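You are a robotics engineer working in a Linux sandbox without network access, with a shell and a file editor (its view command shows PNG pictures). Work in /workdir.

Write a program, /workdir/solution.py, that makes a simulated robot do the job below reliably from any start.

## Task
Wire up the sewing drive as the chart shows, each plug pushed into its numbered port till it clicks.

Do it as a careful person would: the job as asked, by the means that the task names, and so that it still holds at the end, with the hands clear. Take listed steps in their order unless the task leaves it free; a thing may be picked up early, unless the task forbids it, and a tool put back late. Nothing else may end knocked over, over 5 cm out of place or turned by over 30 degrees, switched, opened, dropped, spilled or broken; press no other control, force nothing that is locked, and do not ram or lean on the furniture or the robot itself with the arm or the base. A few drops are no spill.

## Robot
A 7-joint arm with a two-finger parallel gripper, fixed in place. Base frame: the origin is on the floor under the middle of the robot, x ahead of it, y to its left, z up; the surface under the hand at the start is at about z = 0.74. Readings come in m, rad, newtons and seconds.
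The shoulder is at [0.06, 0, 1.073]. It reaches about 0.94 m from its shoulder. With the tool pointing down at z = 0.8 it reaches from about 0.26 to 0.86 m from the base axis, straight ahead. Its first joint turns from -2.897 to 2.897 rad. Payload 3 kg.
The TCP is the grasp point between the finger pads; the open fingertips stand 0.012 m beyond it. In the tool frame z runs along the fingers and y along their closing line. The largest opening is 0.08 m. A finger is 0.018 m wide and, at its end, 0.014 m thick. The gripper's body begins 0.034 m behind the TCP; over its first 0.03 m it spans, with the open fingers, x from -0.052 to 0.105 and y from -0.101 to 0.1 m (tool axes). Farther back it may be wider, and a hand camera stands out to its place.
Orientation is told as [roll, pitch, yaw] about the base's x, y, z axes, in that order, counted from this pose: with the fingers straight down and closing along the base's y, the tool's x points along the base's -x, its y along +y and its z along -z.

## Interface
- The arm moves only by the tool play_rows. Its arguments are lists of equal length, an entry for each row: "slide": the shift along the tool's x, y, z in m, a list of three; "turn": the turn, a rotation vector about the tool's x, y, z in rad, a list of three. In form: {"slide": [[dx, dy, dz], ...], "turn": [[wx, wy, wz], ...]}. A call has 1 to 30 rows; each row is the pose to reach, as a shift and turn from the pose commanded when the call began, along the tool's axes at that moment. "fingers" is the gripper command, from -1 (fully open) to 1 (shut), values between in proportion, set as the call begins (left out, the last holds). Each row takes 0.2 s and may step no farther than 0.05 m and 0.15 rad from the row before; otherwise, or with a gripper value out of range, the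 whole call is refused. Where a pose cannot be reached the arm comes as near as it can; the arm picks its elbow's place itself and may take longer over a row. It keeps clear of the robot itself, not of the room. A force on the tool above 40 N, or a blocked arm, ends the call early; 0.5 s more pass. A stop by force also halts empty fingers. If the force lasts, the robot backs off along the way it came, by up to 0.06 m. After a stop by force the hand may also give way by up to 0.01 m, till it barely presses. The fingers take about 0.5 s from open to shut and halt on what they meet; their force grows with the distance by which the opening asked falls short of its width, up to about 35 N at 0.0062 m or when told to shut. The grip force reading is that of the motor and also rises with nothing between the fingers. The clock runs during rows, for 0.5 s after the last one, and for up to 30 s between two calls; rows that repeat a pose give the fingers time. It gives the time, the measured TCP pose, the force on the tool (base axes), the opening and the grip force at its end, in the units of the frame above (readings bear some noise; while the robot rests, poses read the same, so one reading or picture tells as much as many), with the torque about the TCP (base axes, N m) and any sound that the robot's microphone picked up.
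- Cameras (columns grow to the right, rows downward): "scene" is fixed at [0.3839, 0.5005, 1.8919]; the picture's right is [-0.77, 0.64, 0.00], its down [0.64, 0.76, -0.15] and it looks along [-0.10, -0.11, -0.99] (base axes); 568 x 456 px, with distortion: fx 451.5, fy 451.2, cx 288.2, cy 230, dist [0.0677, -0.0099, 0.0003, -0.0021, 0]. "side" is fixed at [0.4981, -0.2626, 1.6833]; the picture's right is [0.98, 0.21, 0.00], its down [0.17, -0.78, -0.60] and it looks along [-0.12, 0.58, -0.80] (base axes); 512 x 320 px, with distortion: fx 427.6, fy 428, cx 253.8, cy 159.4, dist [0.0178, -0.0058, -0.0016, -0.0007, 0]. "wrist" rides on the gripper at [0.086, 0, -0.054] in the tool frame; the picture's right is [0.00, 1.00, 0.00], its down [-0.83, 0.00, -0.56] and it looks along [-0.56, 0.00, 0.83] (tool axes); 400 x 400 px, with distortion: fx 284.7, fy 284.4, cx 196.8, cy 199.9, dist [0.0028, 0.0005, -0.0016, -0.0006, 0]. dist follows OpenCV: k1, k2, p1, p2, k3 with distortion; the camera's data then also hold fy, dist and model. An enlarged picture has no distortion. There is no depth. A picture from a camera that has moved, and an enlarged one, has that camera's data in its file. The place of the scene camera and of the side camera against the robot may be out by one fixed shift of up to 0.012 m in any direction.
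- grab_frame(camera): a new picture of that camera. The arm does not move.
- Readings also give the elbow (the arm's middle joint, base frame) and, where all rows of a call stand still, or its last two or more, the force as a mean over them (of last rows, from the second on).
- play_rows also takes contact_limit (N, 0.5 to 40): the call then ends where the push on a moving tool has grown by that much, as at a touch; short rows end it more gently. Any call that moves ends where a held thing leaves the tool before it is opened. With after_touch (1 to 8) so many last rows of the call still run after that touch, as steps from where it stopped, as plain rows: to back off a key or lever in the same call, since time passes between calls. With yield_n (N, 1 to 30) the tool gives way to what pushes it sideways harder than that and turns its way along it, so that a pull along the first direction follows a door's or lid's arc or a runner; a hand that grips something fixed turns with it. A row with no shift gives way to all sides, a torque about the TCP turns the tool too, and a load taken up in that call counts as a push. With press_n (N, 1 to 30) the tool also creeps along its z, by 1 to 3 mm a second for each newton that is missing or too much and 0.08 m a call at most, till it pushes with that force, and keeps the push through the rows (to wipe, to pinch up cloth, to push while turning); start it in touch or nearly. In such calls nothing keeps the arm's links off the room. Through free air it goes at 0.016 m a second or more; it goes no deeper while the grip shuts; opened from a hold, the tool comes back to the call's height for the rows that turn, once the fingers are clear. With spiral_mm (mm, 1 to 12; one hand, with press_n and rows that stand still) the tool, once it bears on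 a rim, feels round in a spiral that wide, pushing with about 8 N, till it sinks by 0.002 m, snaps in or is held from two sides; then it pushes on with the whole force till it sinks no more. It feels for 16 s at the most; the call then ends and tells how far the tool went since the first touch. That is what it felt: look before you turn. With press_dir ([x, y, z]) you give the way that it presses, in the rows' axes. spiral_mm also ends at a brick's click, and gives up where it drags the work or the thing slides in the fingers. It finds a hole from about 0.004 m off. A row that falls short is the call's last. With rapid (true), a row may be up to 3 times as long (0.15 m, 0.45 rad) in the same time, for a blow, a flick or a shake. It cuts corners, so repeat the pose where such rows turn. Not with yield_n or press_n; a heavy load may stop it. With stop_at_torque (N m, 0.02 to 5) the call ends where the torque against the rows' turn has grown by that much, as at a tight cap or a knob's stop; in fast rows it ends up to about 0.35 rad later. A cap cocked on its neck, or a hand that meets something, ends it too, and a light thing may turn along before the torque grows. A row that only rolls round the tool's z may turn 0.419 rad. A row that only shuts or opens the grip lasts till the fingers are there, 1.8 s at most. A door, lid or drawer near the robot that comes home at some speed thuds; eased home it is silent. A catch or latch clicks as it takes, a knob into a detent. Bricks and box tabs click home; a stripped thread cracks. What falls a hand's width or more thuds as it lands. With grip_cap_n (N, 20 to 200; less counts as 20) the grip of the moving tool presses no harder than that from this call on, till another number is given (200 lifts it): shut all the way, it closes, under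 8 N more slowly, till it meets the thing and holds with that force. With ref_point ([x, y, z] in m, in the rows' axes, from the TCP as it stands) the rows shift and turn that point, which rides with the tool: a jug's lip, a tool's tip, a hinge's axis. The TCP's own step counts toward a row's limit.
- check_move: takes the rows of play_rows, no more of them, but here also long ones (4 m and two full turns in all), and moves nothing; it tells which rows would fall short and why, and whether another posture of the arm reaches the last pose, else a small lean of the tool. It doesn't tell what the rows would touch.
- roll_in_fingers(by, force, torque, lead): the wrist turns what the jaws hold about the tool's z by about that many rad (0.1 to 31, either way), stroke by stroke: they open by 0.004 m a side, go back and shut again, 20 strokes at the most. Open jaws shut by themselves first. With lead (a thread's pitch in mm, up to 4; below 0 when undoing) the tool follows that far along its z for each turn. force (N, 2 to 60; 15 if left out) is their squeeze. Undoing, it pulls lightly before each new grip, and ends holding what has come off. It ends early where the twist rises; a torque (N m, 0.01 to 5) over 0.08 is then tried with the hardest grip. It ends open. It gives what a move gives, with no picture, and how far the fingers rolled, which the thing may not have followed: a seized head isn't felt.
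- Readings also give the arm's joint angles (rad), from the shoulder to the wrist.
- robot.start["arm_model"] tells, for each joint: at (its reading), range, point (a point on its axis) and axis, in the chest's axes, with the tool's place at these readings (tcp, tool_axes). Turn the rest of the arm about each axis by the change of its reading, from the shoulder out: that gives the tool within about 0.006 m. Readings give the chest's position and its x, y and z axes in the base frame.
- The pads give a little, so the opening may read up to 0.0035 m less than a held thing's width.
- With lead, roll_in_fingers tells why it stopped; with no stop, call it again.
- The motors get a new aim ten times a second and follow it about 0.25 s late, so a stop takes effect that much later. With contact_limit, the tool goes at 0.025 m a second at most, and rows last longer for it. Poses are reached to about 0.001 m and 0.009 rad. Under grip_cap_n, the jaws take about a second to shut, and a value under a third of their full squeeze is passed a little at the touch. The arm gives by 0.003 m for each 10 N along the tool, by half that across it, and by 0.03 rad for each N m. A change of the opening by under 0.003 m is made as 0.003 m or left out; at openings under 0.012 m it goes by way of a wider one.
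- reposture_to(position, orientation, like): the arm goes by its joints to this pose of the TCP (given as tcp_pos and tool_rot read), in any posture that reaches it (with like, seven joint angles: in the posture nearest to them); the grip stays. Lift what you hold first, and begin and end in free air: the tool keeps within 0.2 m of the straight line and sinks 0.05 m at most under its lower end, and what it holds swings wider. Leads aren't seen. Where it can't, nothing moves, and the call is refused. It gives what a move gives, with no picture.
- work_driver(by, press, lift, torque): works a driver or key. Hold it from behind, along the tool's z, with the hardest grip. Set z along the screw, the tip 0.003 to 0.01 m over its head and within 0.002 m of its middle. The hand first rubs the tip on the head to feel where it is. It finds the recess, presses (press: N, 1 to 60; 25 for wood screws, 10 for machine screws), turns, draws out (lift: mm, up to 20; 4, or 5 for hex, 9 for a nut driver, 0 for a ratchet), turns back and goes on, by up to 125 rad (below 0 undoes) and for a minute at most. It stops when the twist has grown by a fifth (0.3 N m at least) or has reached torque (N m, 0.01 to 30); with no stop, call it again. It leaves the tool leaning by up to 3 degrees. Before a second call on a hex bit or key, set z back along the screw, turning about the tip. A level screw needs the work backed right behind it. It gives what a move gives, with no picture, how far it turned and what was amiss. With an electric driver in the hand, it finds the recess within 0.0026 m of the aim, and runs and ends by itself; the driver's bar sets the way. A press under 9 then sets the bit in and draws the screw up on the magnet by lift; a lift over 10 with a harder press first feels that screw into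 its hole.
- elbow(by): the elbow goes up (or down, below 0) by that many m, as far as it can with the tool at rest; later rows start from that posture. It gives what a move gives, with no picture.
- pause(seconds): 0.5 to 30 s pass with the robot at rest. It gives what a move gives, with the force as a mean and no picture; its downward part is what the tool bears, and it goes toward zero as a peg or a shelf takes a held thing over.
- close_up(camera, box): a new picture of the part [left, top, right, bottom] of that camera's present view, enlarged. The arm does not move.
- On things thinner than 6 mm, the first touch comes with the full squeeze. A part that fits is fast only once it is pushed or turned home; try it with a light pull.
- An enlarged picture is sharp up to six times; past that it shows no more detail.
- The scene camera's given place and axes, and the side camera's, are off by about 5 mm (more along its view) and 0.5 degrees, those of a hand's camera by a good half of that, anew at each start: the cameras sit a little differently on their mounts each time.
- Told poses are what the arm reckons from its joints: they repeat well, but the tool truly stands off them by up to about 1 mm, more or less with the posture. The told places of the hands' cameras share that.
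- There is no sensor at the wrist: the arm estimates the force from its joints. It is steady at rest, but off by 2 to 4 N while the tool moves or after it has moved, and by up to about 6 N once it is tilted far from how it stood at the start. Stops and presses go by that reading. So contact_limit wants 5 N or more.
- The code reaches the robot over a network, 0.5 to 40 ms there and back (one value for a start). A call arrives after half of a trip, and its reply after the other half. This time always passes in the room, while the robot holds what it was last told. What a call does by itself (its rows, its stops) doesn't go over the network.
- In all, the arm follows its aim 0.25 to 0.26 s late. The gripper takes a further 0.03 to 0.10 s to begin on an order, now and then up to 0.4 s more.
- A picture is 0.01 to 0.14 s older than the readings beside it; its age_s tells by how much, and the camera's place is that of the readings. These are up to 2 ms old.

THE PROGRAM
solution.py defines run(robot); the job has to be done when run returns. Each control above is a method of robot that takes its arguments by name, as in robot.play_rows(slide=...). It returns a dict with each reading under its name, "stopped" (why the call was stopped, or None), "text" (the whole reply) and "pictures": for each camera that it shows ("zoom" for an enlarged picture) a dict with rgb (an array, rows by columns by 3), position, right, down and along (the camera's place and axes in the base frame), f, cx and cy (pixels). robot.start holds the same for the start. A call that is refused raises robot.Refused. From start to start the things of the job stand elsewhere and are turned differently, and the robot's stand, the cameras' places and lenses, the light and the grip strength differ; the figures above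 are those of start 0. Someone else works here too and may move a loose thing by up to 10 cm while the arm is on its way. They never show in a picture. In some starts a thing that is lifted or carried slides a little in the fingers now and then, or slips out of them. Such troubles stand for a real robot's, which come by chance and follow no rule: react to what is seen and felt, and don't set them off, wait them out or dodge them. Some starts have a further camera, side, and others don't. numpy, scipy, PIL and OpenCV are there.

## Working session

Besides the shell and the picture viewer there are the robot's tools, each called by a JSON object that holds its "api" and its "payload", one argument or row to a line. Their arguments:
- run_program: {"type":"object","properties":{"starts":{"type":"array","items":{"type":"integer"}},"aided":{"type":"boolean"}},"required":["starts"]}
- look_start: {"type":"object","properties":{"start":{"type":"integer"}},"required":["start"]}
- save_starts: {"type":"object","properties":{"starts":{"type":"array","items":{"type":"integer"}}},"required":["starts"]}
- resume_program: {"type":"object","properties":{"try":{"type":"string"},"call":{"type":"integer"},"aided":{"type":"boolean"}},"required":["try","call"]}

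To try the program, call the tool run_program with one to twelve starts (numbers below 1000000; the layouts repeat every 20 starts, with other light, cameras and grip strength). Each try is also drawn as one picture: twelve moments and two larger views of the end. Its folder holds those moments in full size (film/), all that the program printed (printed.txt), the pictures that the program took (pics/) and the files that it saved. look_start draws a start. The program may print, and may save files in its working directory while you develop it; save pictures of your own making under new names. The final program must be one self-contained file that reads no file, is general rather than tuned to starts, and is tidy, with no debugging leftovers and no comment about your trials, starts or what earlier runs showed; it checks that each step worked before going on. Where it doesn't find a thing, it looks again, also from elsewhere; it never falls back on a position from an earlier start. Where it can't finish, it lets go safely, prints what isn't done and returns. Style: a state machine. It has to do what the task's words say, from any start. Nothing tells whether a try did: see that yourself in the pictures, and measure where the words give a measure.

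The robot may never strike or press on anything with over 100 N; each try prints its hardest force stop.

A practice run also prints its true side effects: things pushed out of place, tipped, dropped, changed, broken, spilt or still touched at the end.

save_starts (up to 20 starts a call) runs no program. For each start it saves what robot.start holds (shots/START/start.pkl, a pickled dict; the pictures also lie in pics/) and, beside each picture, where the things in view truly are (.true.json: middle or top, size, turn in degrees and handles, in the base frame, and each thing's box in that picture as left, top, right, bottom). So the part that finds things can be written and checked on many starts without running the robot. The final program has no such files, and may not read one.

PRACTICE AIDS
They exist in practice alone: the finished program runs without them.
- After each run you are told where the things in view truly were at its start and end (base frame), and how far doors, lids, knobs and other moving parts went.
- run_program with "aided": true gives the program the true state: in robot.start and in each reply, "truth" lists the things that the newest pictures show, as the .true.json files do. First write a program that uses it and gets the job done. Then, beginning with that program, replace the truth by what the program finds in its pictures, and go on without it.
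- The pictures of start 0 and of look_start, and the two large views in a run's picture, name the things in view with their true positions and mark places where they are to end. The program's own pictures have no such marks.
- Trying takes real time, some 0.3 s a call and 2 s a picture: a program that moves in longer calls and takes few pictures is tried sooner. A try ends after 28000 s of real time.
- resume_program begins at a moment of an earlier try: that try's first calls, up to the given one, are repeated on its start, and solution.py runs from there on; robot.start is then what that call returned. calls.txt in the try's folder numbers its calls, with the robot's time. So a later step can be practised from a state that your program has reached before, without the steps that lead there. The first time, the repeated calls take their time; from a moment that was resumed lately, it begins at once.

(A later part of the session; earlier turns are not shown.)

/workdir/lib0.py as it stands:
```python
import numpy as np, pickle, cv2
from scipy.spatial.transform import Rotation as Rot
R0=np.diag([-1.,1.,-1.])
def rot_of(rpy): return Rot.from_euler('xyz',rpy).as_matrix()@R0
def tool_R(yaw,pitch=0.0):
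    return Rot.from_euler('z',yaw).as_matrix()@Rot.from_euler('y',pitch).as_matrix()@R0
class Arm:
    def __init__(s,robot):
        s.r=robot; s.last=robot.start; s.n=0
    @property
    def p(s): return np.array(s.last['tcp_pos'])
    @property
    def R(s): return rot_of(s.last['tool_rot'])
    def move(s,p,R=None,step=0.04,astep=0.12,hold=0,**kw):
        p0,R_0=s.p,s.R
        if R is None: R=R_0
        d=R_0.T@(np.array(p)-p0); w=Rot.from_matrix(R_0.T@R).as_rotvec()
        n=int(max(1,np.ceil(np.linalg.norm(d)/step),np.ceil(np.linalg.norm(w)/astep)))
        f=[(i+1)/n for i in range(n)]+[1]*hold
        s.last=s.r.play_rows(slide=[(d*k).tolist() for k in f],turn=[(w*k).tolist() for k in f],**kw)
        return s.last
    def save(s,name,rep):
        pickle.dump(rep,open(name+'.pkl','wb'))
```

View /workdir/v/a.png

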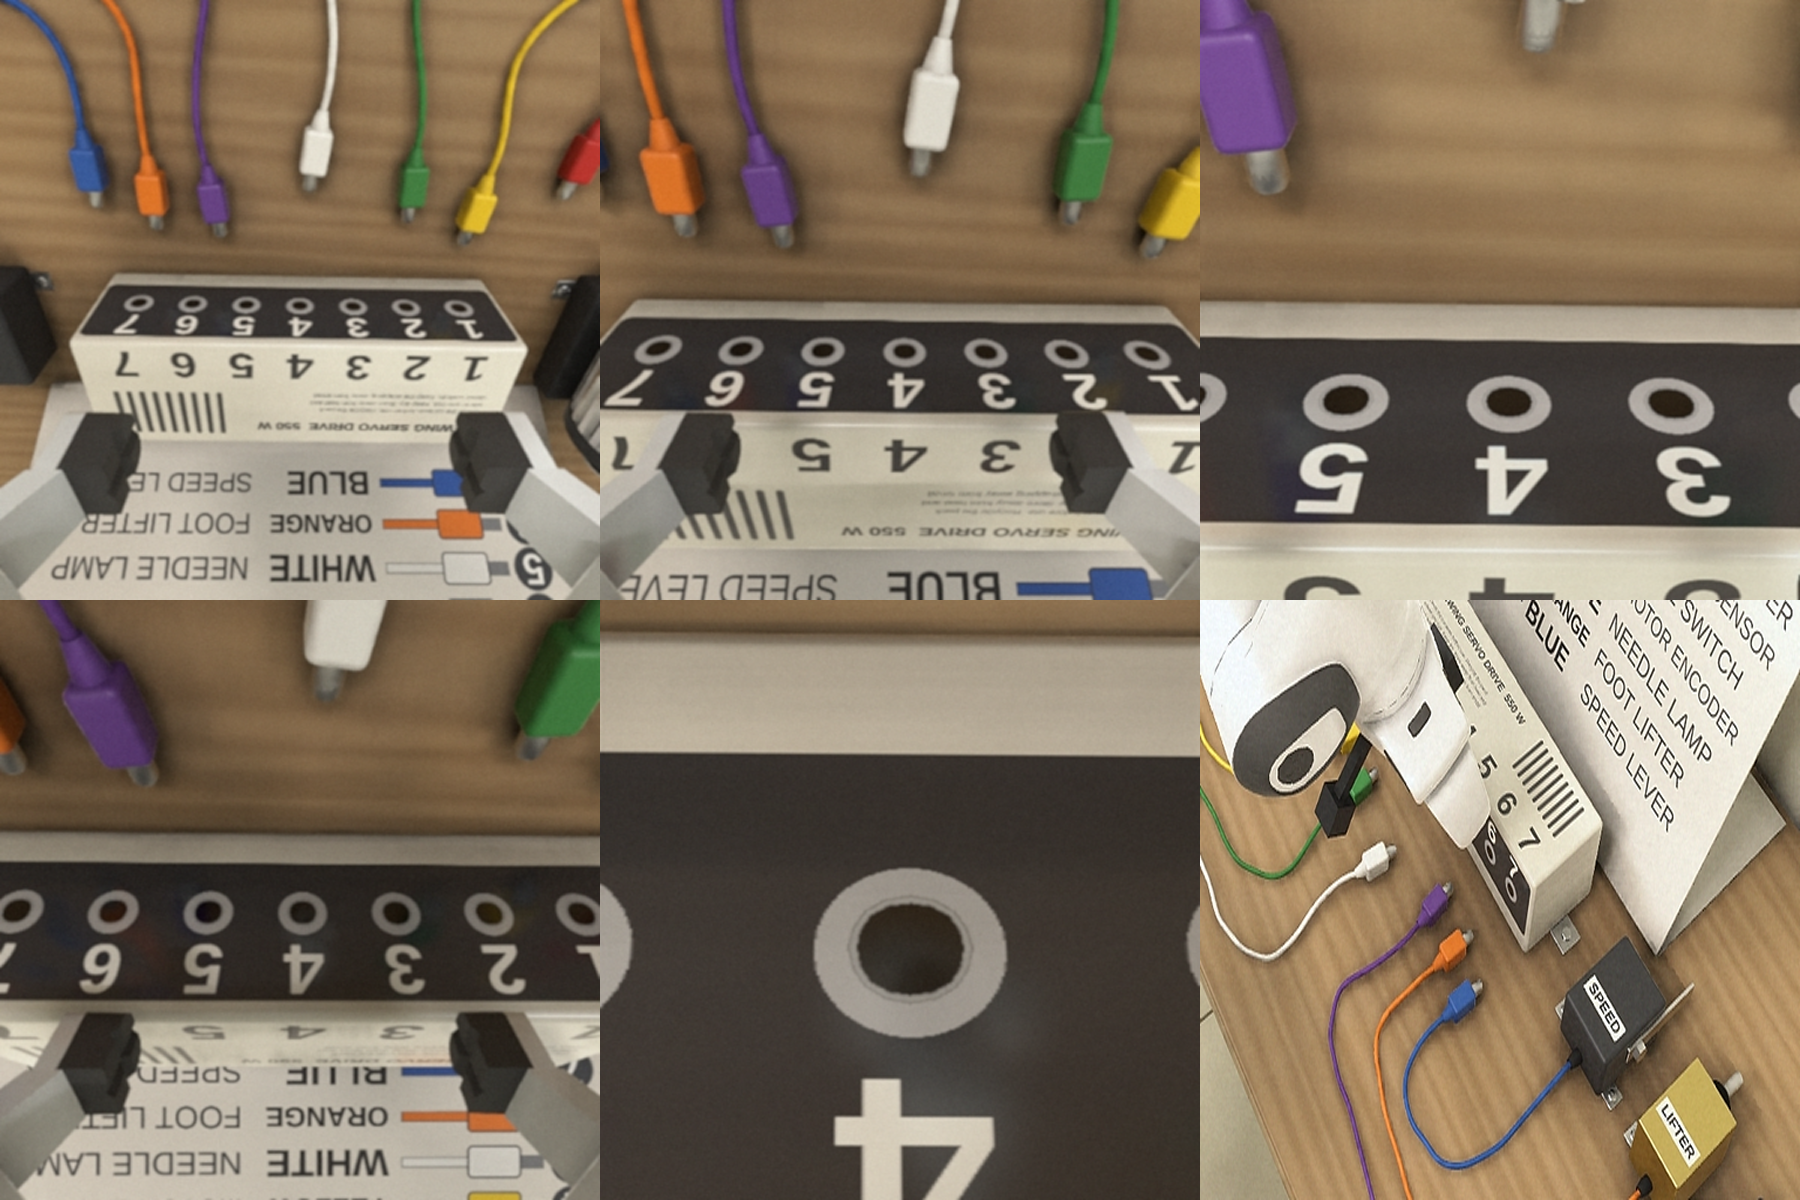

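```bash
cd /workdir; cat > geo.py <<'EOF'
import numpy as np,cv2,pickle
def K(p): return np.array([[p['f'],0,p['cx']],[0,p.get('fy',p['f']),p['cy']],[0,0,1.]])
def D(p): return np.array(p.get('dist',np.zeros(5)),float)
def A(p): return np.array([p['right'],p['down'],p['along']],float)
def rays(p,px):
    n=cv2.undistortPoints(np.array(px,float).reshape(-1,1,2),K(p),D(p)).reshape(-1,2)
    d=np.c_[n,np.ones(len(n))]@A(p); return d/np.linalg.norm(d,axis=1,keepdims=True)
def proj(p,X):
    c=(np.array(X,float).reshape(-1,3)-p['position'])@A(p).T
    return cv2.projectPoints(c,np.zeros(3),np.zeros(3),K(p),D(p))[0].reshape(-1,2)
def tri(obs):
    M=np.zeros((3,3));b=np.zeros(3)
    for p,px in obs:
        d=rays(p,[px])[0];Q=np.eye(3)-np.outer(d,d);M+=Q;b+=Q@p['position']
    X=np.linalg.solve(M,b); return X,[np.round(proj(p,X)[0]-px,1) for p,px in obs]
def onz(p,px,z):
    d=rays(p,px); return p['position']+d*((z-p['position'][2])/d[:,2])[:,None]
def ld(f):
    r=pickle.load(open(f,'rb')); return list(r['pictures'].values())[0]
EOF
python3 -c "
from geo import *
P=[ld(f'runs/002_start0/e{i}.pkl') for i in range(7)]
s=400/600
def q(x,y): return ((x%600+.5)*s-.5,(y%600+.5)*s-.5)
yaw=np.radians(46); u=np.array([np.cos(yaw),np.sin(yaw),0]); v=np.array([-u[1],u[0],0]); c=np.array([0.592,0.592,0])
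def L(X): return np.round([(X-c)@u*1e3,(X-c)@v*1e3,X[2]*1e3],1)
for n,o in {'p7':[(0,138,302),(1,657,348),(3,18,910)],'p6':[(0,192,304),(1,740,350),(3,112,912)],'p4':[(0,300,306),(1,905,352),(3,302,914),(4,911,952)],'p2':[(0,407,307),(1,1067,353),(3,490,914)],'p1':[(0,459,308),(1,1147,354),(3,578,914)],'4top':[(0,299,340),(1,905,412),(3,302,1000)],'bot':[(0,300,277),(1,905,303),(3,302,834)],'n4':[(0,298,367),(1,904,455),(3,300,1030)]}.items():
    X,e=tri([(P[i],q(x,y)) for i,x,y in o]); print(n,L(X),e)
for x,y in [(72,345),(526,350),(90,440),(500,445)]: print(L(onz(P[0],[q(x,y)],0.81)[0]))
"

```

```text
p7 [-208.9 -100.2  777.1] [array([ 0.7, -0. ]), array([-0. ,  0.9]), array([-1.7, -0.8])]
p6 [-208.6  -65.7  778.1] [array([ 0.3, -0.4]), array([-0.6,  0.9]), array([-0. , -0.4])]
p4 [-208.     2.8  778.8] [array([-0.7, -0.5]), array([-1. ,  0.9]), array([ 1.2, -0.3]), array([5. , 0.5])]
p2 [-206.1   71.7  777.7] [array([-1.1, -0. ]), array([-0.,  1.]), array([ 2.5, -0.9])]
p1 [-204.3  106.1  776.6] [array([-1.3,  0.3]), array([-0.9,  1.2]), array([ 4.3, -1.4])]
4top [-205.4    2.5  809.3] [array([-0.2, -0.9]), array([-0.8,  2. ]), array([ 1.2, -0.6])]
bot [-207.2    3.5  741.6] [array([-0.2, -0.4]), array([-0.9,  0.7]), array([ 1.6, -0.1])]
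n4 [-188.8    2.   815. ] [array([-0.1, -0.6]), array([-1. ,  1.3]), array([ 1.4, -0.4])]
[-200.4 -131.5  810. ]
[-197.7  138.3  810. ]
[-112.4 -144.4  810. ]
[-108.   147.6  810. ]
```

```bash
cd /workdir; cat >> geo.py <<'EOF'
def ortho(p,o,ex,ey,xr,yr,res):
    xs=np.arange(xr[0],xr[1],res); ys=np.arange(yr[0],yr[1],res)
    X=np.array(o)+xs[None,:,None]*np.array(ex)+ys[:,None,None]*np.array(ey)
    m=proj(p,X.reshape(-1,3)).reshape(len(ys),len(xs),2).astype(np.float32)
    return cv2.remap(p['rgb'],m[...,0],m[...,1],cv2.INTER_CUBIC)
EOF
python3 -c "
from geo import *
P=[ld(f'runs/002_start0/e{i}.pkl') for i in range(7)]
yaw=np.radians(45.2); u=np.array([np.cos(yaw),np.sin(yaw),0]); v=np.array([-u[1],u[0],0]); 
y0=np.radians(46); c=np.array([0.592,0.592,0])+np.array([np.cos(y0),np.sin(y0),0])*-0.207+v*0.003
a=ortho(P[0],c+[0,0,0.813],-v,-u,(-.16,.16),(-.11,.02),0.00025)
b=ortho(P[1],c+[0,0,0.74],-v,[0,0,-1],(-.16,.16),(-.09,.01),0.00025)
d=ortho(P[1],c+[0,0,0.756],-v,-u,(-.16,.16),(.02,.14),0.00025)
im=np.vstack([a,b,d]).copy()
for x in range(0,1280,40): cv2.line(im,(x,0),(x,10),(255,0,0))
for y in range(0,im.shape[0],40): cv2.line(im,(0,y),(10,y),(255,0,0))
cv2.imwrite('v/a.png',im[:,:,::-1])
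"

```

```text
(no output)
```

View /workdir/v/a.png

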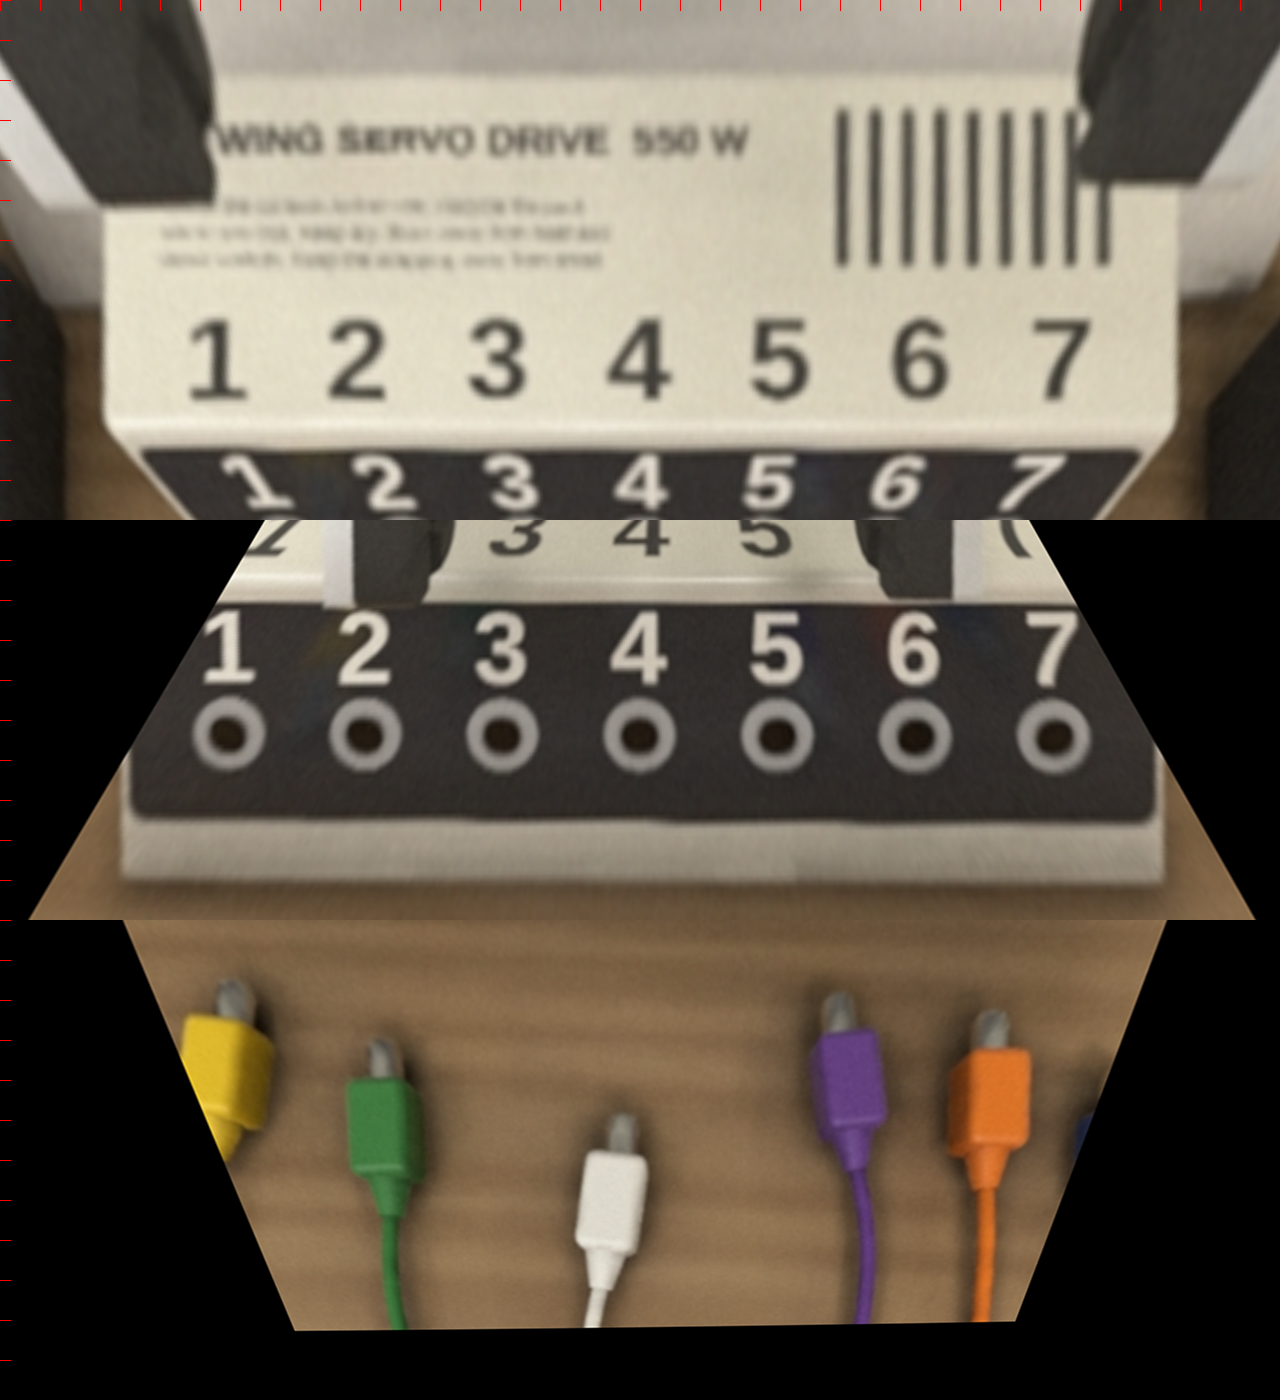

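```bash
cd /workdir; cat > t_box.py <<'EOF'
from geo import *
import time
def lid_template(res):
    k=1000*2
    im=np.full((int(.106*k),int(.28*k)),0.45,np.float32)
    def px(x,y): return (int((x+.14)*k),int((.096-y)*k))
    cv2.rectangle(im,px(-.13,0),px(.13,.086),1.0,-1)
    im[:px(0,.086)[1]]=0.75
    for i in range(7):
        cv2.putText(im,str(i+1),px((i-3)*.034-.0085,.009),cv2.FONT_HERSHEY_SIMPLEX,1.7,0.25,7)
    for i in range(9):
        x=.049+i*.008
        cv2.rectangle(im,px(x-.0015,.04),px(x+.0015,.078),0.25,-1)
    cv2.rectangle(im,px(-.116,.067),px(.026,.074),0.65,-1)
    cv2.rectangle(im,px(-.116,.038),px(-.008,.056),0.9,-1)
    im=cv2.resize(im,None,fx=1/(k*res),fy=1/(k*res),interpolation=cv2.INTER_AREA)
    return cv2.GaussianBlur(im,(0,0),0.8)
def find(p):
    res=0.003
    top=ortho(p,[0,0,0.817],[1,0,0],[0,-1,0],(-1,1),(-1,1),res).astype(np.float32)
    g=cv2.GaussianBlur(top.min(2),(0,0),0.6)
    T=lid_template(res); out=[]
    n=g.shape[0]
    for a in range(0,360,3):
        M=cv2.getRotationMatrix2D((1/res,1/res),-a,1)
        r=cv2.warpAffine(g,M,(n,n))
        s=cv2.matchTemplate(r,T,cv2.TM_CCOEFF_NORMED)
        _,v,_,l=cv2.minMaxLoc(s)
        q=cv2.invertAffineTransform(M)@[l[0]+.14/res-.5,l[1]+.096/res-.5,1]
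        out.append((v,a,q[0]*res-1,1-q[1]*res))
    out.sort(reverse=True)
    b=out[0]; sec=[o for o in out if abs((o[1]-b[1]+180)%360-180)>15][0]
    return np.round(b,3),np.round(sec,3)
if __name__=='__main__':
  for i in range(20):
    d=pickle.load(open(f'shots/{i}/start.pkl','rb')); t=time.time()
    print(i,*find(d['pictures']['scene']),'side',*find(d['pictures']['side']),round(time.time()-t,1))
EOF
python3 t_box.py
```

```text
0 [ 1.00e+00  3.57e+02 -3.09e-01  8.81e-01] [ 1.00e+00  3.39e+02 -7.81e-01  3.12e-01] side [  1.    357.     -0.781   0.749] [ 1.00e+00  3.39e+02 -5.10e-01  3.21e-01] 2.7
1 [ 1.00e+00  3.57e+02 -1.80e-01  8.83e-01] [ 1.00e+00  3.39e+02 -2.27e-01  7.74e-01] side [  1.    357.     -0.658   0.863] [ 1.00e+00  3.39e+02 -1.03e-01  3.28e-01] 2.6
2 [  1.    357.     -0.462   0.586] [  1.    339.      1.075   0.467] side [ 1.00e+00  3.57e+02 -7.70e-01  3.37e-01] [  1.    339.     -0.763   0.35 ] 2.5
3 [ 1.00e+00  3.57e+02 -2.24e-01  8.85e-01] [ 1.00e+00  3.39e+02 -3.02e-01  8.38e-01] side [  1.    357.     -0.72    0.938] [ 1.00e+00  3.39e+02 -1.09e-01  1.90e-02] 2.7
4 [ 1.00e+00  3.57e+02 -3.27e-01  3.11e-01] [  1.    339.     -0.379   0.579] side [  1.    357.     -0.604   0.686] [  1.    339.     -0.627   0.738] 2.7
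5 [ 1.00e+00  3.57e+02 -1.38e-01  8.75e-01] [ 1.00e+00  3.39e+02 -1.08e-01  9.50e-01] side [1.00e+00 3.57e+02 3.70e-02 8.90e-01] [1.00e+00 3.39e+02 1.10e-02 8.34e-01] 2.5
6 [ 1.00e+00  3.57e+02 -1.45e-01  8.51e-01] [ 1.00e+00  3.39e+02 -1.57e-01  8.98e-01] side [  1.    357.     -0.793   0.708] [  1.    339.     -0.614   0.386] 2.5
7 [ 1.00e+00  3.57e+02 -3.08e-01  4.36e-01] [  1.    339.     -0.425   0.754] side [ 1.00e+00  3.57e+02 -1.18e-01  8.62e-01] [ 1.00e+00  3.39e+02 -1.60e-01  7.23e-01] 2.4
8 [ 1.00e+00  3.57e+02 -1.69e-01  4.05e-01] [ 1.00e+00  3.39e+02 -6.00e-02  7.74e-01] side [  1.    357.     -0.653   0.785] [  1.    339.     -0.561   0.649] 2.4
9 [ 1.00e+00  3.57e+02 -3.21e-01  4.16e-01] [ 1.00e+00  3.39e+02  8.35e-01 -1.35e-01] side [1.00e+00 3.57e+02 3.00e-02 8.69e-01] [1.00e+00 3.39e+02 3.80e-02 9.46e-01] 2.5
10 [1.00e+00 3.57e+02 2.55e-01 8.09e-01] [ 1.00e+00  3.39e+02 -2.29e-01  1.32e-01] side [  1.    357.     -0.768   0.662] [1.00e+00 3.39e+02 1.36e-01 7.92e-01] 2.6
11 [ 1.00e+00  3.57e+02 -2.95e-01  8.56e-01] [ 1.00e+00  3.39e+02 -2.00e-01  9.95e-01] side [  1.    357.     -0.501   0.933] [  1.    339.     -0.463   0.813] 2.5
12 [ 1.00e+00  3.57e+02 -2.19e-01  8.67e-01] [  1.    339.     -0.382   0.513] side [ 1.00e+00  3.57e+02 -8.56e-01  1.70e-02] [  1.    339.      0.468  -0.53 ] 2.5
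13 [ 1.00e+00  3.57e+02 -3.13e-01  4.06e-01] [ 1.00e+00  3.39e+02 -2.79e-01  8.07e-01] side [ 1.00e+00  3.57e+02 -6.37e-01  2.91e-01] [ 1.00e+00  3.39e+02  7.93e-01 -2.09e-01] 2.6
14 [ 1.00e+00  3.57e+02 -4.60e-02  5.07e-01] [ 1.00e+00  3.39e+02 -2.60e-02  8.71e-01] side [  1.    357.     -0.585   0.886] [1.00e+00 3.39e+02 1.60e-02 6.20e-01] 2.6
15 [ 1.00e+00  3.57e+02 -2.63e-01  7.16e-01] [ 1.00e+00  3.39e+02 -3.91e-01  2.72e-01] side [  1.    357.     -0.652   0.815] [  1.    339.     -0.567   0.635] 2.7
16 [ 1.00e+00  3.57e+02 -3.08e-01  1.51e-01] [ 1.00e+00  3.39e+02 -3.26e-01  1.73e-01] side [  1.    357.     -0.544   0.686] [ 1.00e+00  3.39e+02  6.11e-01 -1.48e-01] 2.7
17 [ 1.00e+00  3.57e+02 -3.78e-01  1.30e-02] [ 1.000e+00  3.390e+02 -2.960e-01  1.022e+00] side [ 1.00e+00  3.57e+02 -3.85e-01 -4.90e-02] [ 1.00e+00  3.39e+02 -5.37e-01  2.35e-01] 2.5
18 [ 1.00e+00  3.57e+02 -2.39e-01  9.04e-01] [ 1.00e+00  3.39e+02 -2.08e-01  9.57e-01] side [ 1.00e+00  3.57e+02 -1.66e-01  7.95e-01] [ 1.00e+00  3.39e+02 -1.90e-01  7.54e-01] 2.7
19 [  1.    357.      0.499   0.881] [  1.    339.      0.741   0.644] side [  1.    357.     -0.588   0.766] [  1.    339.     -0.567   0.709] 2.5
```

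```bash
cd /workdir; python3 - <<'EOF'
s=open('t_box.py').read()
s=s.replace("s=cv2.matchTemplate(r,T,cv2.TM_CCOEFF_NORMED)","s=ncc(r,T,8)")
s=s.replace("def find(p):","""def ncc(g,T,floor):
    T=T-T.mean(); T/=np.linalg.norm(T)
    c=cv2.matchTemplate(g,T,cv2.TM_CCORR)
    h,w=T.shape
    m=cv2.blur(g,(w,h),anchor=(0,0)); v=cv2.blur(g*g,(w,h),anchor=(0,0))-m*m
    return c/np.sqrt((np.maximum(v[:c.shape[0],:c.shape[1]],0)+floor**2)*h*w)
def find(p):""")
s=s.replace("import time","import time\nnp.set_printoptions(suppress=True)")
open('t_box.py','w').write(s)
EOF
python3 t_box.py
```

```text
0 [  0.741 315.      0.445   0.445] [ 0.616 54.     0.534 -0.429] side [  0.832 315.      0.447   0.431] [  0.564 192.     -0.495   0.889] 2.4
1 [  0.716 315.      0.542   0.496] [  0.574 249.     -0.204   0.416] side [  0.746 315.      0.557   0.494] [  0.574 339.      0.175  -0.119] 2.4
2 [  0.733 315.      0.481   0.397] [ 0.616  6.    -0.125 -0.424] side [  0.783 315.      0.479   0.399] [  0.521 183.      0.351   1.001] 2.3
3 [  0.767 315.      0.559   0.484] [  0.589 225.     -0.227   0.716] side [  0.765 315.      0.555   0.488] [  0.512 138.      0.285   0.051] 2.2
4 [  0.714 315.      0.504   0.45 ] [  0.634 357.      0.437  -0.014] side [  0.748 315.      0.506   0.448] [ 0.524  6.     0.351 -0.039] 2.4
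5 [  0.729 315.      0.551   0.471] [  0.546 243.     -0.143   0.579] side [  0.743 315.      0.555   0.475] [  0.5   255.      0.041   0.34 ] 2.4
6 [  0.699 315.      0.578   0.371] [0.583 0.    0.056 0.198] side [  0.78  315.      0.578   0.367] [ 0.546  6.     0.526 -0.214] 2.4
7 [  0.738 315.      0.559   0.496] [ 0.571 18.     0.281 -0.247] side [  0.746 315.      0.561   0.486] [  0.519 261.     -0.053   0.398] 2.4
8 [  0.686 315.      0.555   0.433] [ 0.56  51.     0.817 -0.126] side [  0.684 315.      0.557   0.422] [ 0.554  6.     0.373 -0.079] 2.6
9 [  0.731 315.      0.544   0.477] [  0.58  282.     -0.169   0.504] side [  0.757 315.      0.555   0.475] [  0.503 333.      0.45   -0.173] 2.6
10 [  0.775 270.      0.696   0.039] [  0.637 321.     -0.117  -0.191] side [  0.672 270.      0.684   0.048] [ 0.572 93.     1.    -0.327] 2.4
11 [  0.764 315.      0.457   0.45 ] [  0.585 171.      0.875   0.822] side [  0.65  315.      0.434   0.426] [  0.519 183.      0.78    1.003] 2.5
12 [  0.712 315.      0.483   0.407] [  0.557 246.     -0.264   0.411] side [  0.73  315.      0.487   0.407] [ 0.578 18.     0.577 -0.321] 2.5
13 [  0.755 315.      0.551   0.42 ] [  0.573 264.     -0.101   0.877] side [  0.706 315.      0.54    0.418] [ 0.518 24.     0.622 -0.092] 2.5
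14 [  0.761 315.      0.589   0.373] [  0.514 135.      0.65    0.437] side [  0.734 315.      0.591   0.367] [  0.518 183.      0.569   0.968] 2.6
15 [  0.757 315.      0.447   0.439] [ 0.57  57.     0.753 -0.075] side [  0.76  315.      0.441   0.45 ] [ 0.533  0.     0.32  -0.012] 2.5
16 [  0.684 315.      0.544   0.503] [  0.581 264.     -0.081   0.875] side [  0.773 315.      0.542   0.479] [ 0.605  6.     0.369 -0.016] 2.5
17 [  0.732 315.      0.551   0.399] [  0.578 267.     -0.245  -0.305] side [  0.77  315.      0.54    0.414] [ 0.525  6.     0.49  -0.187] 2.5
18 [  0.765 315.      0.525   0.441] [ 0.628 12.     0.229 -0.185] side [  0.78  315.      0.521   0.441] [  0.582 261.     -0.075   0.392] 2.4
19 [  0.749 315.      0.449   0.441] [ 0.626 54.     0.561 -0.393] side [  0.696 315.      0.449   0.45 ] [  0.507 291.     -0.238   0.35 ] 2.4
```

```bash
cd /workdir; (cat lib0.py geo.py; sed -e '1d' -e '/^if __name__/,$d' t_box.py) > solution.py; cat >> solution.py <<'EOF'
def run(robot):
    a=Arm(robot)
    b,_=find(robot.start['pictures']['scene'])
    yaw=np.radians(b[1]+90); yaw=(yaw+np.pi)%(2*np.pi)-np.pi
    u=np.array([np.cos(yaw),np.sin(yaw),0]); v=np.array([u[1],-u[0],0])
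    c=np.array([b[2],b[3],0])
    def P(x,y,z): return c+v*x+u*y+np.array([0,0,z])
    out=[]
    views=[(0,-.08,.97,0,0),(0,-.05,.88,0,0),(.04,-.05,.9,40,0),(-.04,-.05,.9,-40,0),(0,-.07,.86,0,-25),(-.05,-.06,.84,0,-15),(.05,-.06,.84,0,-15),(0,-.12,.88,0,20),(0,-0.02,1.05,0,-30)]
    for x,y,z,dy,pt in views:
        r=a.move(P(x,y,z),tool_R(yaw+np.radians(dy),np.radians(pt)),hold=1)
        g=robot.grab_frame(camera='wrist'); out.append((r,g))
    print(g['text'],list(g))
    pickle.dump((c,yaw,out),open('views.pkl','wb'))
EOF
```

```text
(no output)
```

{"api": "run_program", "payload": {
  "starts": [0,1,10,16],
  "aided": true
}}

```text
start 0: the program ran to its end; ended at 19 s after 18 calls; force stops 0; side effects: none; picture: runs/003_start0/film.png
truly, at the start (base frame, m): red lead middle [0.208, 0.522, 0.744]; red plug middle [0.265, 0.504, 0.748], turned -52.0 degrees; yellow lead middle [0.2, 0.504, 0.744]; yellow plug middle [0.328, 0.488, 0.748], turned -52.0 degrees; green lead middle [0.168, 0.49, 0.743]; green plug middle [0.348, 0.445, 0.748], turned -42.0 degrees; white lead middle [0.137, 0.481, 0.743]; white plug middle [0.378, 0.388, 0.748], turned -53.0 degrees; blue lead middle [0.503, 0.232, 0.744]; blue plug middle [0.484, 0.3, 0.748], turned -46.0 degrees; orange lead middle [0.509, 0.182, 0.743]; orange plug middle [0.469, 0.336, 0.748], turned -46.0 degrees; purple lead middle [0.508, 0.142, 0.743]; purple plug middle [0.445, 0.366, 0.748], turned -38.0 degrees; wiring chart middle [0.592, 0.592, 0.873], turned -44.0 degrees
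truly, at the end (base frame, m): red lead middle [0.208, 0.522, 0.744]; red plug middle [0.265, 0.504, 0.748], turned -52.0 degrees; yellow lead middle [0.2, 0.504, 0.744]; yellow plug middle [0.328, 0.488, 0.748], turned -52.0 degrees; green lead middle [0.168, 0.49, 0.743]; green plug middle [0.348, 0.445, 0.748], turned -42.0 degrees; white lead middle [0.137, 0.481, 0.743]; white plug middle [0.378, 0.388, 0.748], turned -53.0 degrees; blue lead middle [0.503, 0.232, 0.744]; blue plug middle [0.484, 0.3, 0.748], turned -46.0 degrees; orange lead middle [0.509, 0.182, 0.743]; orange plug middle [0.469, 0.336, 0.748], turned -46.0 degrees; purple lead middle [0.508, 0.142, 0.743]; purple plug middle [0.445, 0.366, 0.748], turned -38.0 degrees; wiring chart middle [0.592, 0.592, 0.873], turned -44.0 degrees
taken ['stopped', 'text', 'taken', 'truth', 'pictures']

start 1: the program ran to its end; ended at 19 s after 18 calls; force stops 0; side effects: none; picture: runs/003_start1/film.png
truly, at the start (base frame, m): red lead middle [0.313, 0.557, 0.744]; red plug middle [0.367, 0.539, 0.748], turned -50.0 degrees; yellow lead middle [0.306, 0.543, 0.744]; yellow plug middle [0.431, 0.536, 0.748], turned -48.0 degrees; green lead middle [0.267, 0.519, 0.743]; green plug middle [0.446, 0.449, 0.748], turned -50.0 degrees; white lead middle [0.243, 0.512, 0.743]; white plug middle [0.484, 0.405, 0.748], turned -38.0 degrees; blue lead middle [0.605, 0.265, 0.744]; blue plug middle [0.578, 0.331, 0.748], turned -45.0 degrees; orange lead middle [0.606, 0.21, 0.743]; orange plug middle [0.539, 0.357, 0.748], turned -41.0 degrees; purple lead middle [0.605, 0.172, 0.743]; purple plug middle [0.513, 0.386, 0.748], turned -44.0 degrees
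truly, at the end (base frame, m): red lead middle [0.313, 0.557, 0.744]; red plug middle [0.367, 0.539, 0.748], turned -50.0 degrees; yellow lead middle [0.306, 0.543, 0.744]; yellow plug middle [0.431, 0.536, 0.748], turned -48.0 degrees; green lead middle [0.267, 0.519, 0.743]; green plug middle [0.446, 0.449, 0.748], turned -50.0 degrees; white lead middle [0.243, 0.512, 0.743]; white plug middle [0.484, 0.405, 0.748], turned -38.0 degrees; blue lead middle [0.605, 0.265, 0.744]; blue plug middle [0.578, 0.331, 0.748], turned -45.0 degrees; orange lead middle [0.606, 0.21, 0.743]; orange plug middle [0.539, 0.357, 0.748], turned -41.0 degrees; purple lead middle [0.605, 0.172, 0.743]; purple plug middle [0.513, 0.386, 0.748], turned -44.0 degrees; wiring chart middle [0.724, 0.62, 0.873], turned -45.0 degrees
taken ['stopped', 'text', 'taken', 'truth', 'pictures']

start 10: the program ran to its end; ended at 19 s after 18 calls; force stops 0; side effects: none; picture: runs/003_start10/film.png
truly, at the start (base frame, m): red lead middle [0.58, 0.245, 0.744]; red plug middle [0.635, 0.201, 0.748], turned -83.0 degrees; yellow lead middle [0.554, 0.243, 0.744]; yellow plug middle [0.633, 0.128, 0.748], turned -88.0 degrees; green lead middle [0.499, 0.28, 0.743]; green plug middle [0.559, 0.109, 0.748], turned -96.0 degrees; white lead middle [0.49, 0.294, 0.743]; white plug middle [0.623, 0.077, 0.748], turned -92.0 degrees; blue lead middle [0.554, -0.16, 0.744]; blue plug middle [0.559, -0.111, 0.748], turned -97.0 degrees; orange lead middle [0.519, -0.185, 0.743]; orange plug middle [0.571, -0.057, 0.748], turned -96.0 degrees; purple lead middle [0.506, -0.209, 0.743]; purple plug middle [0.616, -0.018, 0.748], turned -91.0 degrees
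truly, at the end (base frame, m): red lead middle [0.58, 0.245, 0.744]; red plug middle [0.635, 0.201, 0.748], turned -83.0 degrees; yellow lead middle [0.554, 0.243, 0.744]; yellow plug middle [0.633, 0.128, 0.748], turned -88.0 degrees; green lead middle [0.499, 0.28, 0.743]; green plug middle [0.559, 0.109, 0.748], turned -96.0 degrees; white lead middle [0.49, 0.294, 0.743]; white plug middle [0.623, 0.077, 0.748], turned -92.0 degrees; blue lead middle [0.554, -0.16, 0.744]; blue plug middle [0.559, -0.111, 0.748], turned -97.0 degrees; orange lead middle [0.519, -0.185, 0.743]; orange plug middle [0.571, -0.057, 0.748], turned -96.0 degrees; purple lead middle [0.506, -0.209, 0.743]; purple plug middle [0.616, -0.018, 0.748], turned -91.0 degrees; wiring chart middle [0.889, 0.046, 0.873], turned -90.0 degrees
taken ['stopped', 'text', 'taken', 'truth', 'pictures']

start 16: the program ran to its end; ended at 19 s after 18 calls; force stops 0; side effects: none; picture: runs/003_start16/film.png
truly, at the start (base frame, m): red lead middle [0.331, 0.548, 0.744]; red plug middle [0.402, 0.534, 0.748], turned -52.0 degrees; yellow lead middle [0.315, 0.536, 0.744]; yellow plug middle [0.45, 0.521, 0.748], turned -52.0 degrees; green lead middle [0.267, 0.512, 0.743]; green plug middle [0.437, 0.423, 0.748], turned -37.0 degrees; white lead middle [0.243, 0.513, 0.743]; white plug middle [0.484, 0.41, 0.748], turned -41.0 degrees; blue lead middle [0.614, 0.249, 0.744]; blue plug middle [0.586, 0.304, 0.748], turned -41.0 degrees; orange lead middle [0.608, 0.213, 0.743]; orange plug middle [0.546, 0.365, 0.748], turned -42.0 degrees; purple lead middle [0.607, 0.174, 0.743]; purple plug middle [0.52, 0.394, 0.748], turned -42.0 degrees
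truly, at the end (base frame, m): red lead middle [0.331, 0.548, 0.744]; red plug middle [0.402, 0.534, 0.748], turned -52.0 degrees; yellow lead middle [0.315, 0.536, 0.744]; yellow plug middle [0.45, 0.521, 0.748], turned -52.0 degrees; green lead middle [0.267, 0.512, 0.743]; green plug middle [0.437, 0.423, 0.748], turned -37.0 degrees; white lead middle [0.243, 0.513, 0.743]; white plug middle [0.484, 0.41, 0.748], turned -41.0 degrees; blue lead middle [0.614, 0.249, 0.744]; blue plug middle [0.586, 0.304, 0.748], turned -41.0 degrees; orange lead middle [0.608, 0.213, 0.743]; orange plug middle [0.546, 0.365, 0.748], turned -42.0 degrees; purple lead middle [0.607, 0.174, 0.743]; purple plug middle [0.52, 0.394, 0.748], turned -42.0 degrees; wiring chart middle [0.736, 0.599, 0.873], turned -43.0 degrees
taken ['stopped', 'text', 'taken', 'truth', 'pictures']
```

```bash
cd /workdir; cat > t_ring.py <<'EOF'
from geo import *
from t_box import ncc
from scipy.optimize import least_squares
from scipy.spatial.transform import Rotation as Rot
np.set_printoptions(suppress=True,linewidth=200)
Z=np.array([0,0,1.])
def ring_T(res):
    n=int(round(.013/res)); y,x=np.mgrid[-n:n+1,-n:n+1]*res; r=np.hypot(x,y)
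    return (np.clip((.009-r)/res+.5,0,1)*np.clip((r-.0045)/res+.5,0,1)).astype(np.float32),n
def rings(p,c,yaw,search):
    u=np.array([np.cos(yaw),np.sin(yaw),0]); v=np.array([u[1],-u[0],0])
    res=.0005; X=.102+search+.014; Y=search+.014
    g=ortho(p,c,v,-Z,(-X,X),(-Y,Y),res).astype(np.float32).mean(2)
    T,n=ring_T(res); s=ncc(g,T,3)
    pk=(s==cv2.dilate(s,np.ones((21,21))))&(s>.7); pk[[0,-1]]=0; pk[:,[0,-1]]=0
    out=[]
    for j,i in zip(*np.nonzero(pk)):
        dx=.5*(s[j,i-1]-s[j,i+1])/(s[j,i-1]-2*s[j,i]+s[j,i+1]); dy=.5*(s[j-1,i]-s[j+1,i])/(s[j-1,i]-2*s[j,i]+s[j+1,i])
        out.append(((i+dx+n)*res-X,(j+dy+n)*res-Y,s[j,i]))
    out.sort(); o=np.array(out).reshape(-1,3)
    return o,c+o[:,:1]*v-o[:,1:2]*Z
if __name__=='__main__':
  for st in (0,1,10,16):
    c,yaw,V=pickle.load(open(f'runs/003_start{st}/views.pkl','rb'))
    c=c+[0,0,.776]; obs=[]
    for it in range(2):
      obs=[]
      for r,g in V:
        p=g['pictures']['wrist']; o,W=rings(p,c,yaw,.02 if it==0 else .008)
        k=np.round(o[:,0]/.034).astype(int)
        if it: print(len(o),o[:,2].round(2))
        obs.append((p,k,proj(p,W) if len(W) else np.zeros((0,2))))
      def f(x):
        v=np.array([np.sin(x[3]),-np.cos(x[3]),0]); e=[]
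        for p,k,px in obs:
            if not len(k): continue
            q=dict(p); M=A(p); q['position']=p['position']+x[5:8]@M
            q['right'],q['down'],q['along']=Rot.from_rotvec(x[8:11]).as_matrix().T@M
            e.append((proj(q,x[:3]+k[:,None]*x[4]*v)-px).ravel()/.5)
        return np.concatenate(e+[x[5:8]/.003,x[8:11]/.005])
      s=least_squares(f,np.r_[c,yaw,.034,np.zeros(6)],x_scale=.001); x=s.x; c=x[:3]; yaw=x[3]
    print(st,x[:3].round(4),np.degrees(x[3]).round(2),(x[4:]*1e3).round(2),'rms px',np.sqrt(np.mean(s.fun[:-6]**2))*.5)
    print(' sd',(np.sqrt(np.diag(np.linalg.inv(s.jac.T@s.jac)))*1e3).round(2))
    i=0
    for p,k,px in obs:
        if len(k): print('   ',(s.fun[i:i+2*len(k)].reshape(-1,2)*.5).mean(0).round(2),(s.fun[i:i+2*len(k)].reshape(-1,2)*.5).std(0).round(2)); i+=2*len(k)
    if st==16:
        ims=[g['pictures']['wrist']['rgb'] for r,g in V]
        cv2.imwrite('v/a.png',np.vstack([np.hstack(ims[i:i+3]) for i in (0,3,6)])[:,:,::-1])
EOF
python3 t_ring.py
```

```text
7 [0.84 0.85 0.87 0.89 0.87 0.87 0.87]
7 [0.9  0.9  0.91 0.92 0.92 0.91 0.92]
7 [0.85 0.85 0.89 0.91 0.91 0.92 0.92]
7 [0.9  0.89 0.9  0.9  0.88 0.87 0.86]
7 [0.91 0.9  0.93 0.93 0.93 0.94 0.94]
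6 [0.92 0.93 0.93 0.94 0.92 0.76]
6 [0.87 0.93 0.94 0.94 0.94 0.94]
7 [0.91 0.91 0.91 0.92 0.91 0.91 0.91]
0 []
0 [0.4467 0.4467 0.779 ] 45.13 [35.04 -0.39  1.83 -4.69 -1.2   3.8  -0.36] rms px 0.1779808693933987
 sd [0.18 0.18 0.49 1.54 0.05 0.37 0.6  0.36 1.49 1.32 0.99]
    [ 0.11 -0.01] [0.02 0.05]
    [0.23 0.36] [0.02 0.04]
    [ 0.   -0.06] [0.08 0.06]
    [-0.06 -0.06] [0.02 0.05]
    [0.07 0.05] [0.13 0.09]
    [-0.26 -0.04] [0.34 0.13]
    [-0.08 -0.2 ] [0.06 0.08]
    [ 0.   -0.04] [0.05 0.07]
0 []
0 []
0 []
0 []
0 []
1 [0.9]
0 []
0 []
0 []
1 [0.5443 0.4951 0.7785] 47.2 [30.17  0.    0.   -0.   -0.    0.    0.  ] rms px 6.844601586908693e-09
 sd [2.96915709e+07            nan            nan 1.31072000e+08            nan 3.00000000e+00 3.00000000e+00 3.00000000e+00 5.00000000e+00 5.00000000e+00 5.00000000e+00]
    [0. 0.] [0. 0.]
0 []
0 []
0 []
0 []
0 []
0 []
0 []
0 []
0 []
10 [ 2.0507  0.095  -0.6954] -1.75 [34.  0.  0.  0.  0.  0.  0.] rms px nan/workdir/t_ring.py:43: RuntimeWarning: invalid value encountered in sqrt
  print(' sd',(np.sqrt(np.diag(np.linalg.inv(s.jac.T@s.jac)))*1e3).round(2))
numpy/_core/fromnumeric.py:3860: RuntimeWarning: Mean of empty slice.
  return _methods._mean(a, axis=axis, dtype=dtype,
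numpy/_core/_methods.py:144: RuntimeWarning: invalid value encountered in scalar divide
  ret = ret.dtype.type(ret / rcount)
Traceback (most recent call last):
  File "/workdir/t_ring.py", line 43, in <module>
    print(' sd',(np.sqrt(np.diag(np.linalg.inv(s.jac.T@s.jac)))*1e3).round(2))
                                 ~~~~~~~~~~~~~^^^^^^^^^^^^^^^
numpy.linalg.LinAlgError: Singular matrix
```

View /workdir/v/a.png

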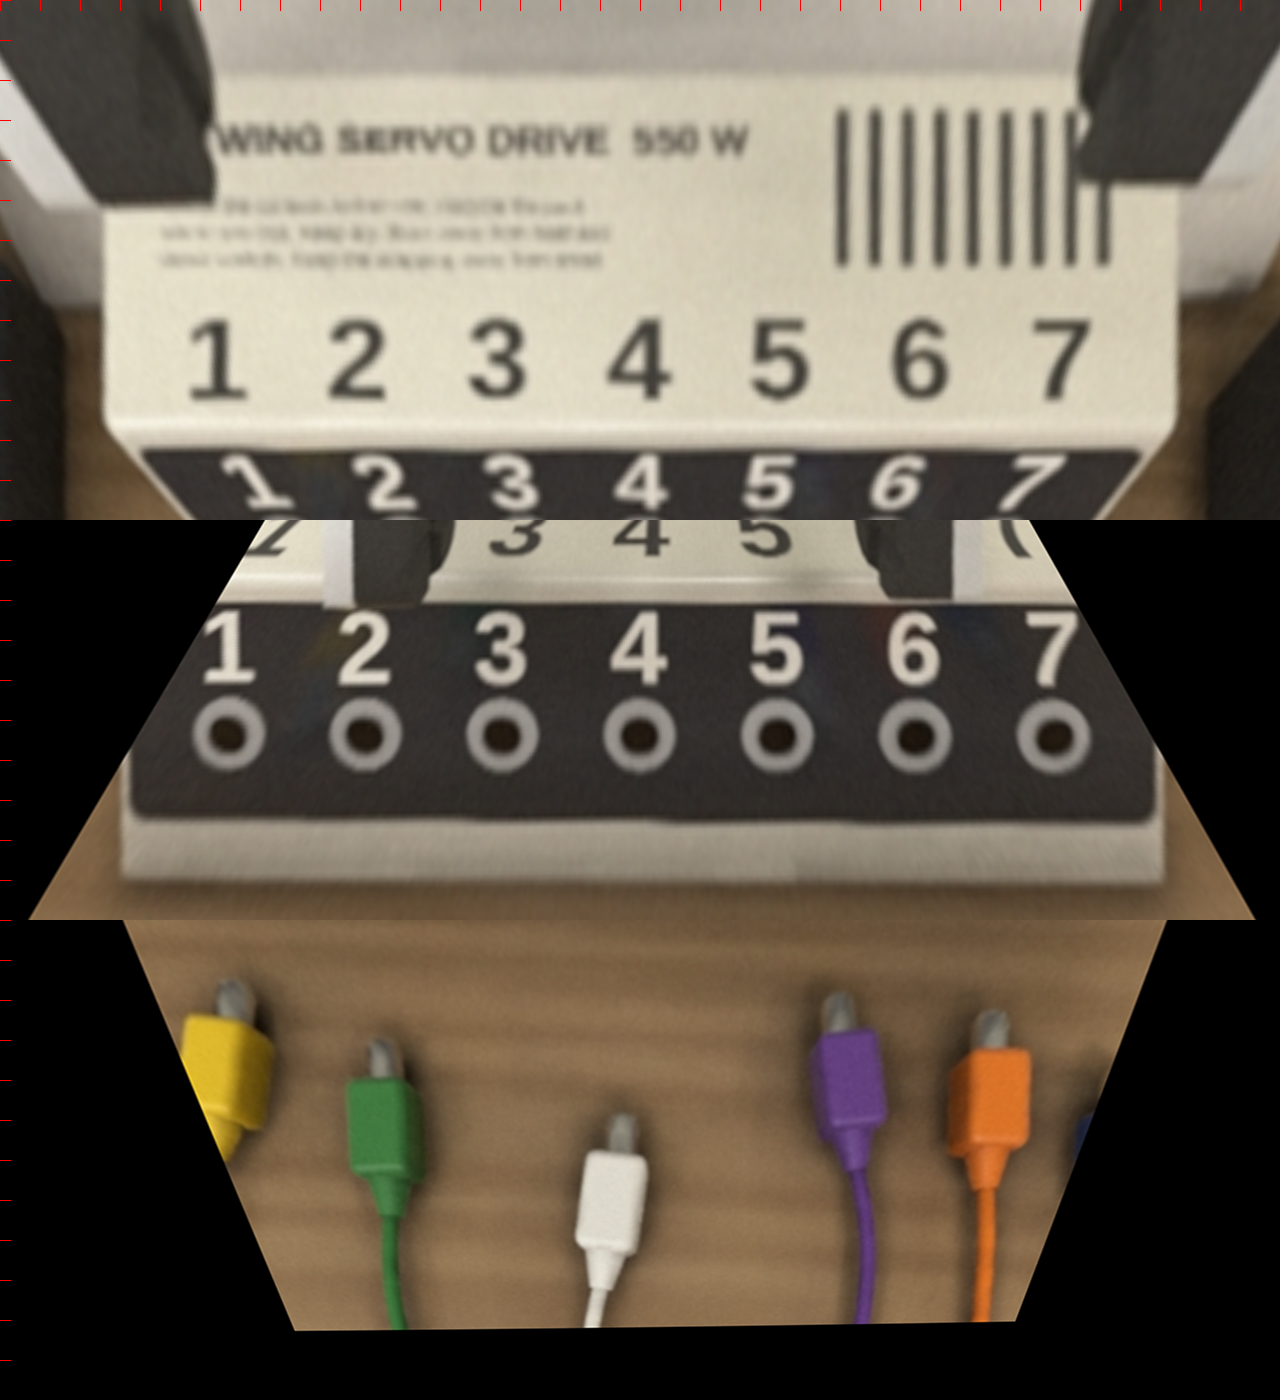

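```bash
cd /workdir; python3 - <<'EOF'
s=open('t_ring.py').read()
s=s.replace(".034",".035").replace(".102",".105").replace(".776",".78").replace("(.009-r)","(.0093-r)")
s=s.replace("        k=np.round(o[:,0]/.035).astype(int)\n","""        if len(o):
            m=np.abs(o[:,1]-np.median(o[:,1]))<.005; o=o[m]; W=W[m]
        if it==0: print(np.round(o[:,:2].T*1e3))
        k=np.round(o[:,0]/.035).astype(int)
""").replace("s=least_squares(f,","s=least_squares(f,loss='soft_l1',x0=").replace("for r,g in V:\n        p=","for r,g in (V if it else V[:2]):\n        p=").replace("range(2)","range(3)").replace("if it: print","if it==2: print")
open('t_ring.py','w').write(s)
EOF
python3 t_ring.py
```

```text
[[-102.  -68.  -34.    1.   35.   70.  104.]
 [   2.    2.    2.    1.    1.    1.    1.]]
[[-102.  -68.  -34.    1.   35.   69.  103.]
 [   3.    3.    3.    3.    3.    3.    2.]]
7 [0.86 0.87 0.88 0.9  0.88 0.89 0.89]
7 [0.91 0.91 0.92 0.93 0.93 0.92 0.92]
7 [0.86 0.86 0.9  0.92 0.91 0.92 0.92]
7 [0.91 0.91 0.91 0.92 0.89 0.89 0.88]
7 [0.9  0.89 0.93 0.93 0.93 0.94 0.94]
6 [0.92 0.92 0.92 0.94 0.92 0.75]
6 [0.88 0.92 0.94 0.94 0.94 0.94]
7 [0.92 0.91 0.93 0.93 0.93 0.92 0.93]
0 []
0 [0.4467 0.4467 0.7789] 45.11 [35.03 -0.43  1.8  -4.62 -1.29  4.05 -0.26] rms px 0.17463156057746942
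 sd [0.18 0.18 0.53 1.62 0.05 0.38 0.64 0.38 1.56 1.39 1.02]
    [ 0.08 -0.02] [0.02 0.05]
    [0.22 0.36] [0.04 0.04]
    [-0.   -0.07] [0.08 0.07]
    [-0.08 -0.05] [0.01 0.05]
    [0.05 0.05] [0.1  0.09]
    [-0.28 -0.02] [0.34 0.13]
    [-0.06 -0.19] [0.04 0.08]
    [ 0.   -0.02] [0.04 0.07]
[[-90. -54. -18.  18.  54.  89. 125.]
 [  8.   7.   7.   7.   6.   6.   6.]]
[[-91. -54. -18.  18.  54.  90.]
 [  5.   5.   5.   4.   4.   4.]]
0 []
0 []
0 []
0 []
0 []
0 []
0 []
0 []
0 []
1 [0.522  0.4804 0.7439] 49.4 [35.  0.  0.  0.  0.  0.  0.] rms px nan
numpy/_core/fromnumeric.py:3860: RuntimeWarning: Mean of empty slice.
  return _methods._mean(a, axis=axis, dtype=dtype,
numpy/_core/_methods.py:144: RuntimeWarning: invalid value encountered in scalar divide
  ret = ret.dtype.type(ret / rcount)
Traceback (most recent call last):
  File "/workdir/t_ring.py", line 46, in <module>
    print(' sd',(np.sqrt(np.diag(np.linalg.inv(s.jac.T@s.jac)))*1e3).round(2))
                                 ~~~~~~~~~~~~~^^^^^^^^^^^^^^^
numpy.linalg.LinAlgError: Singular matrix
```

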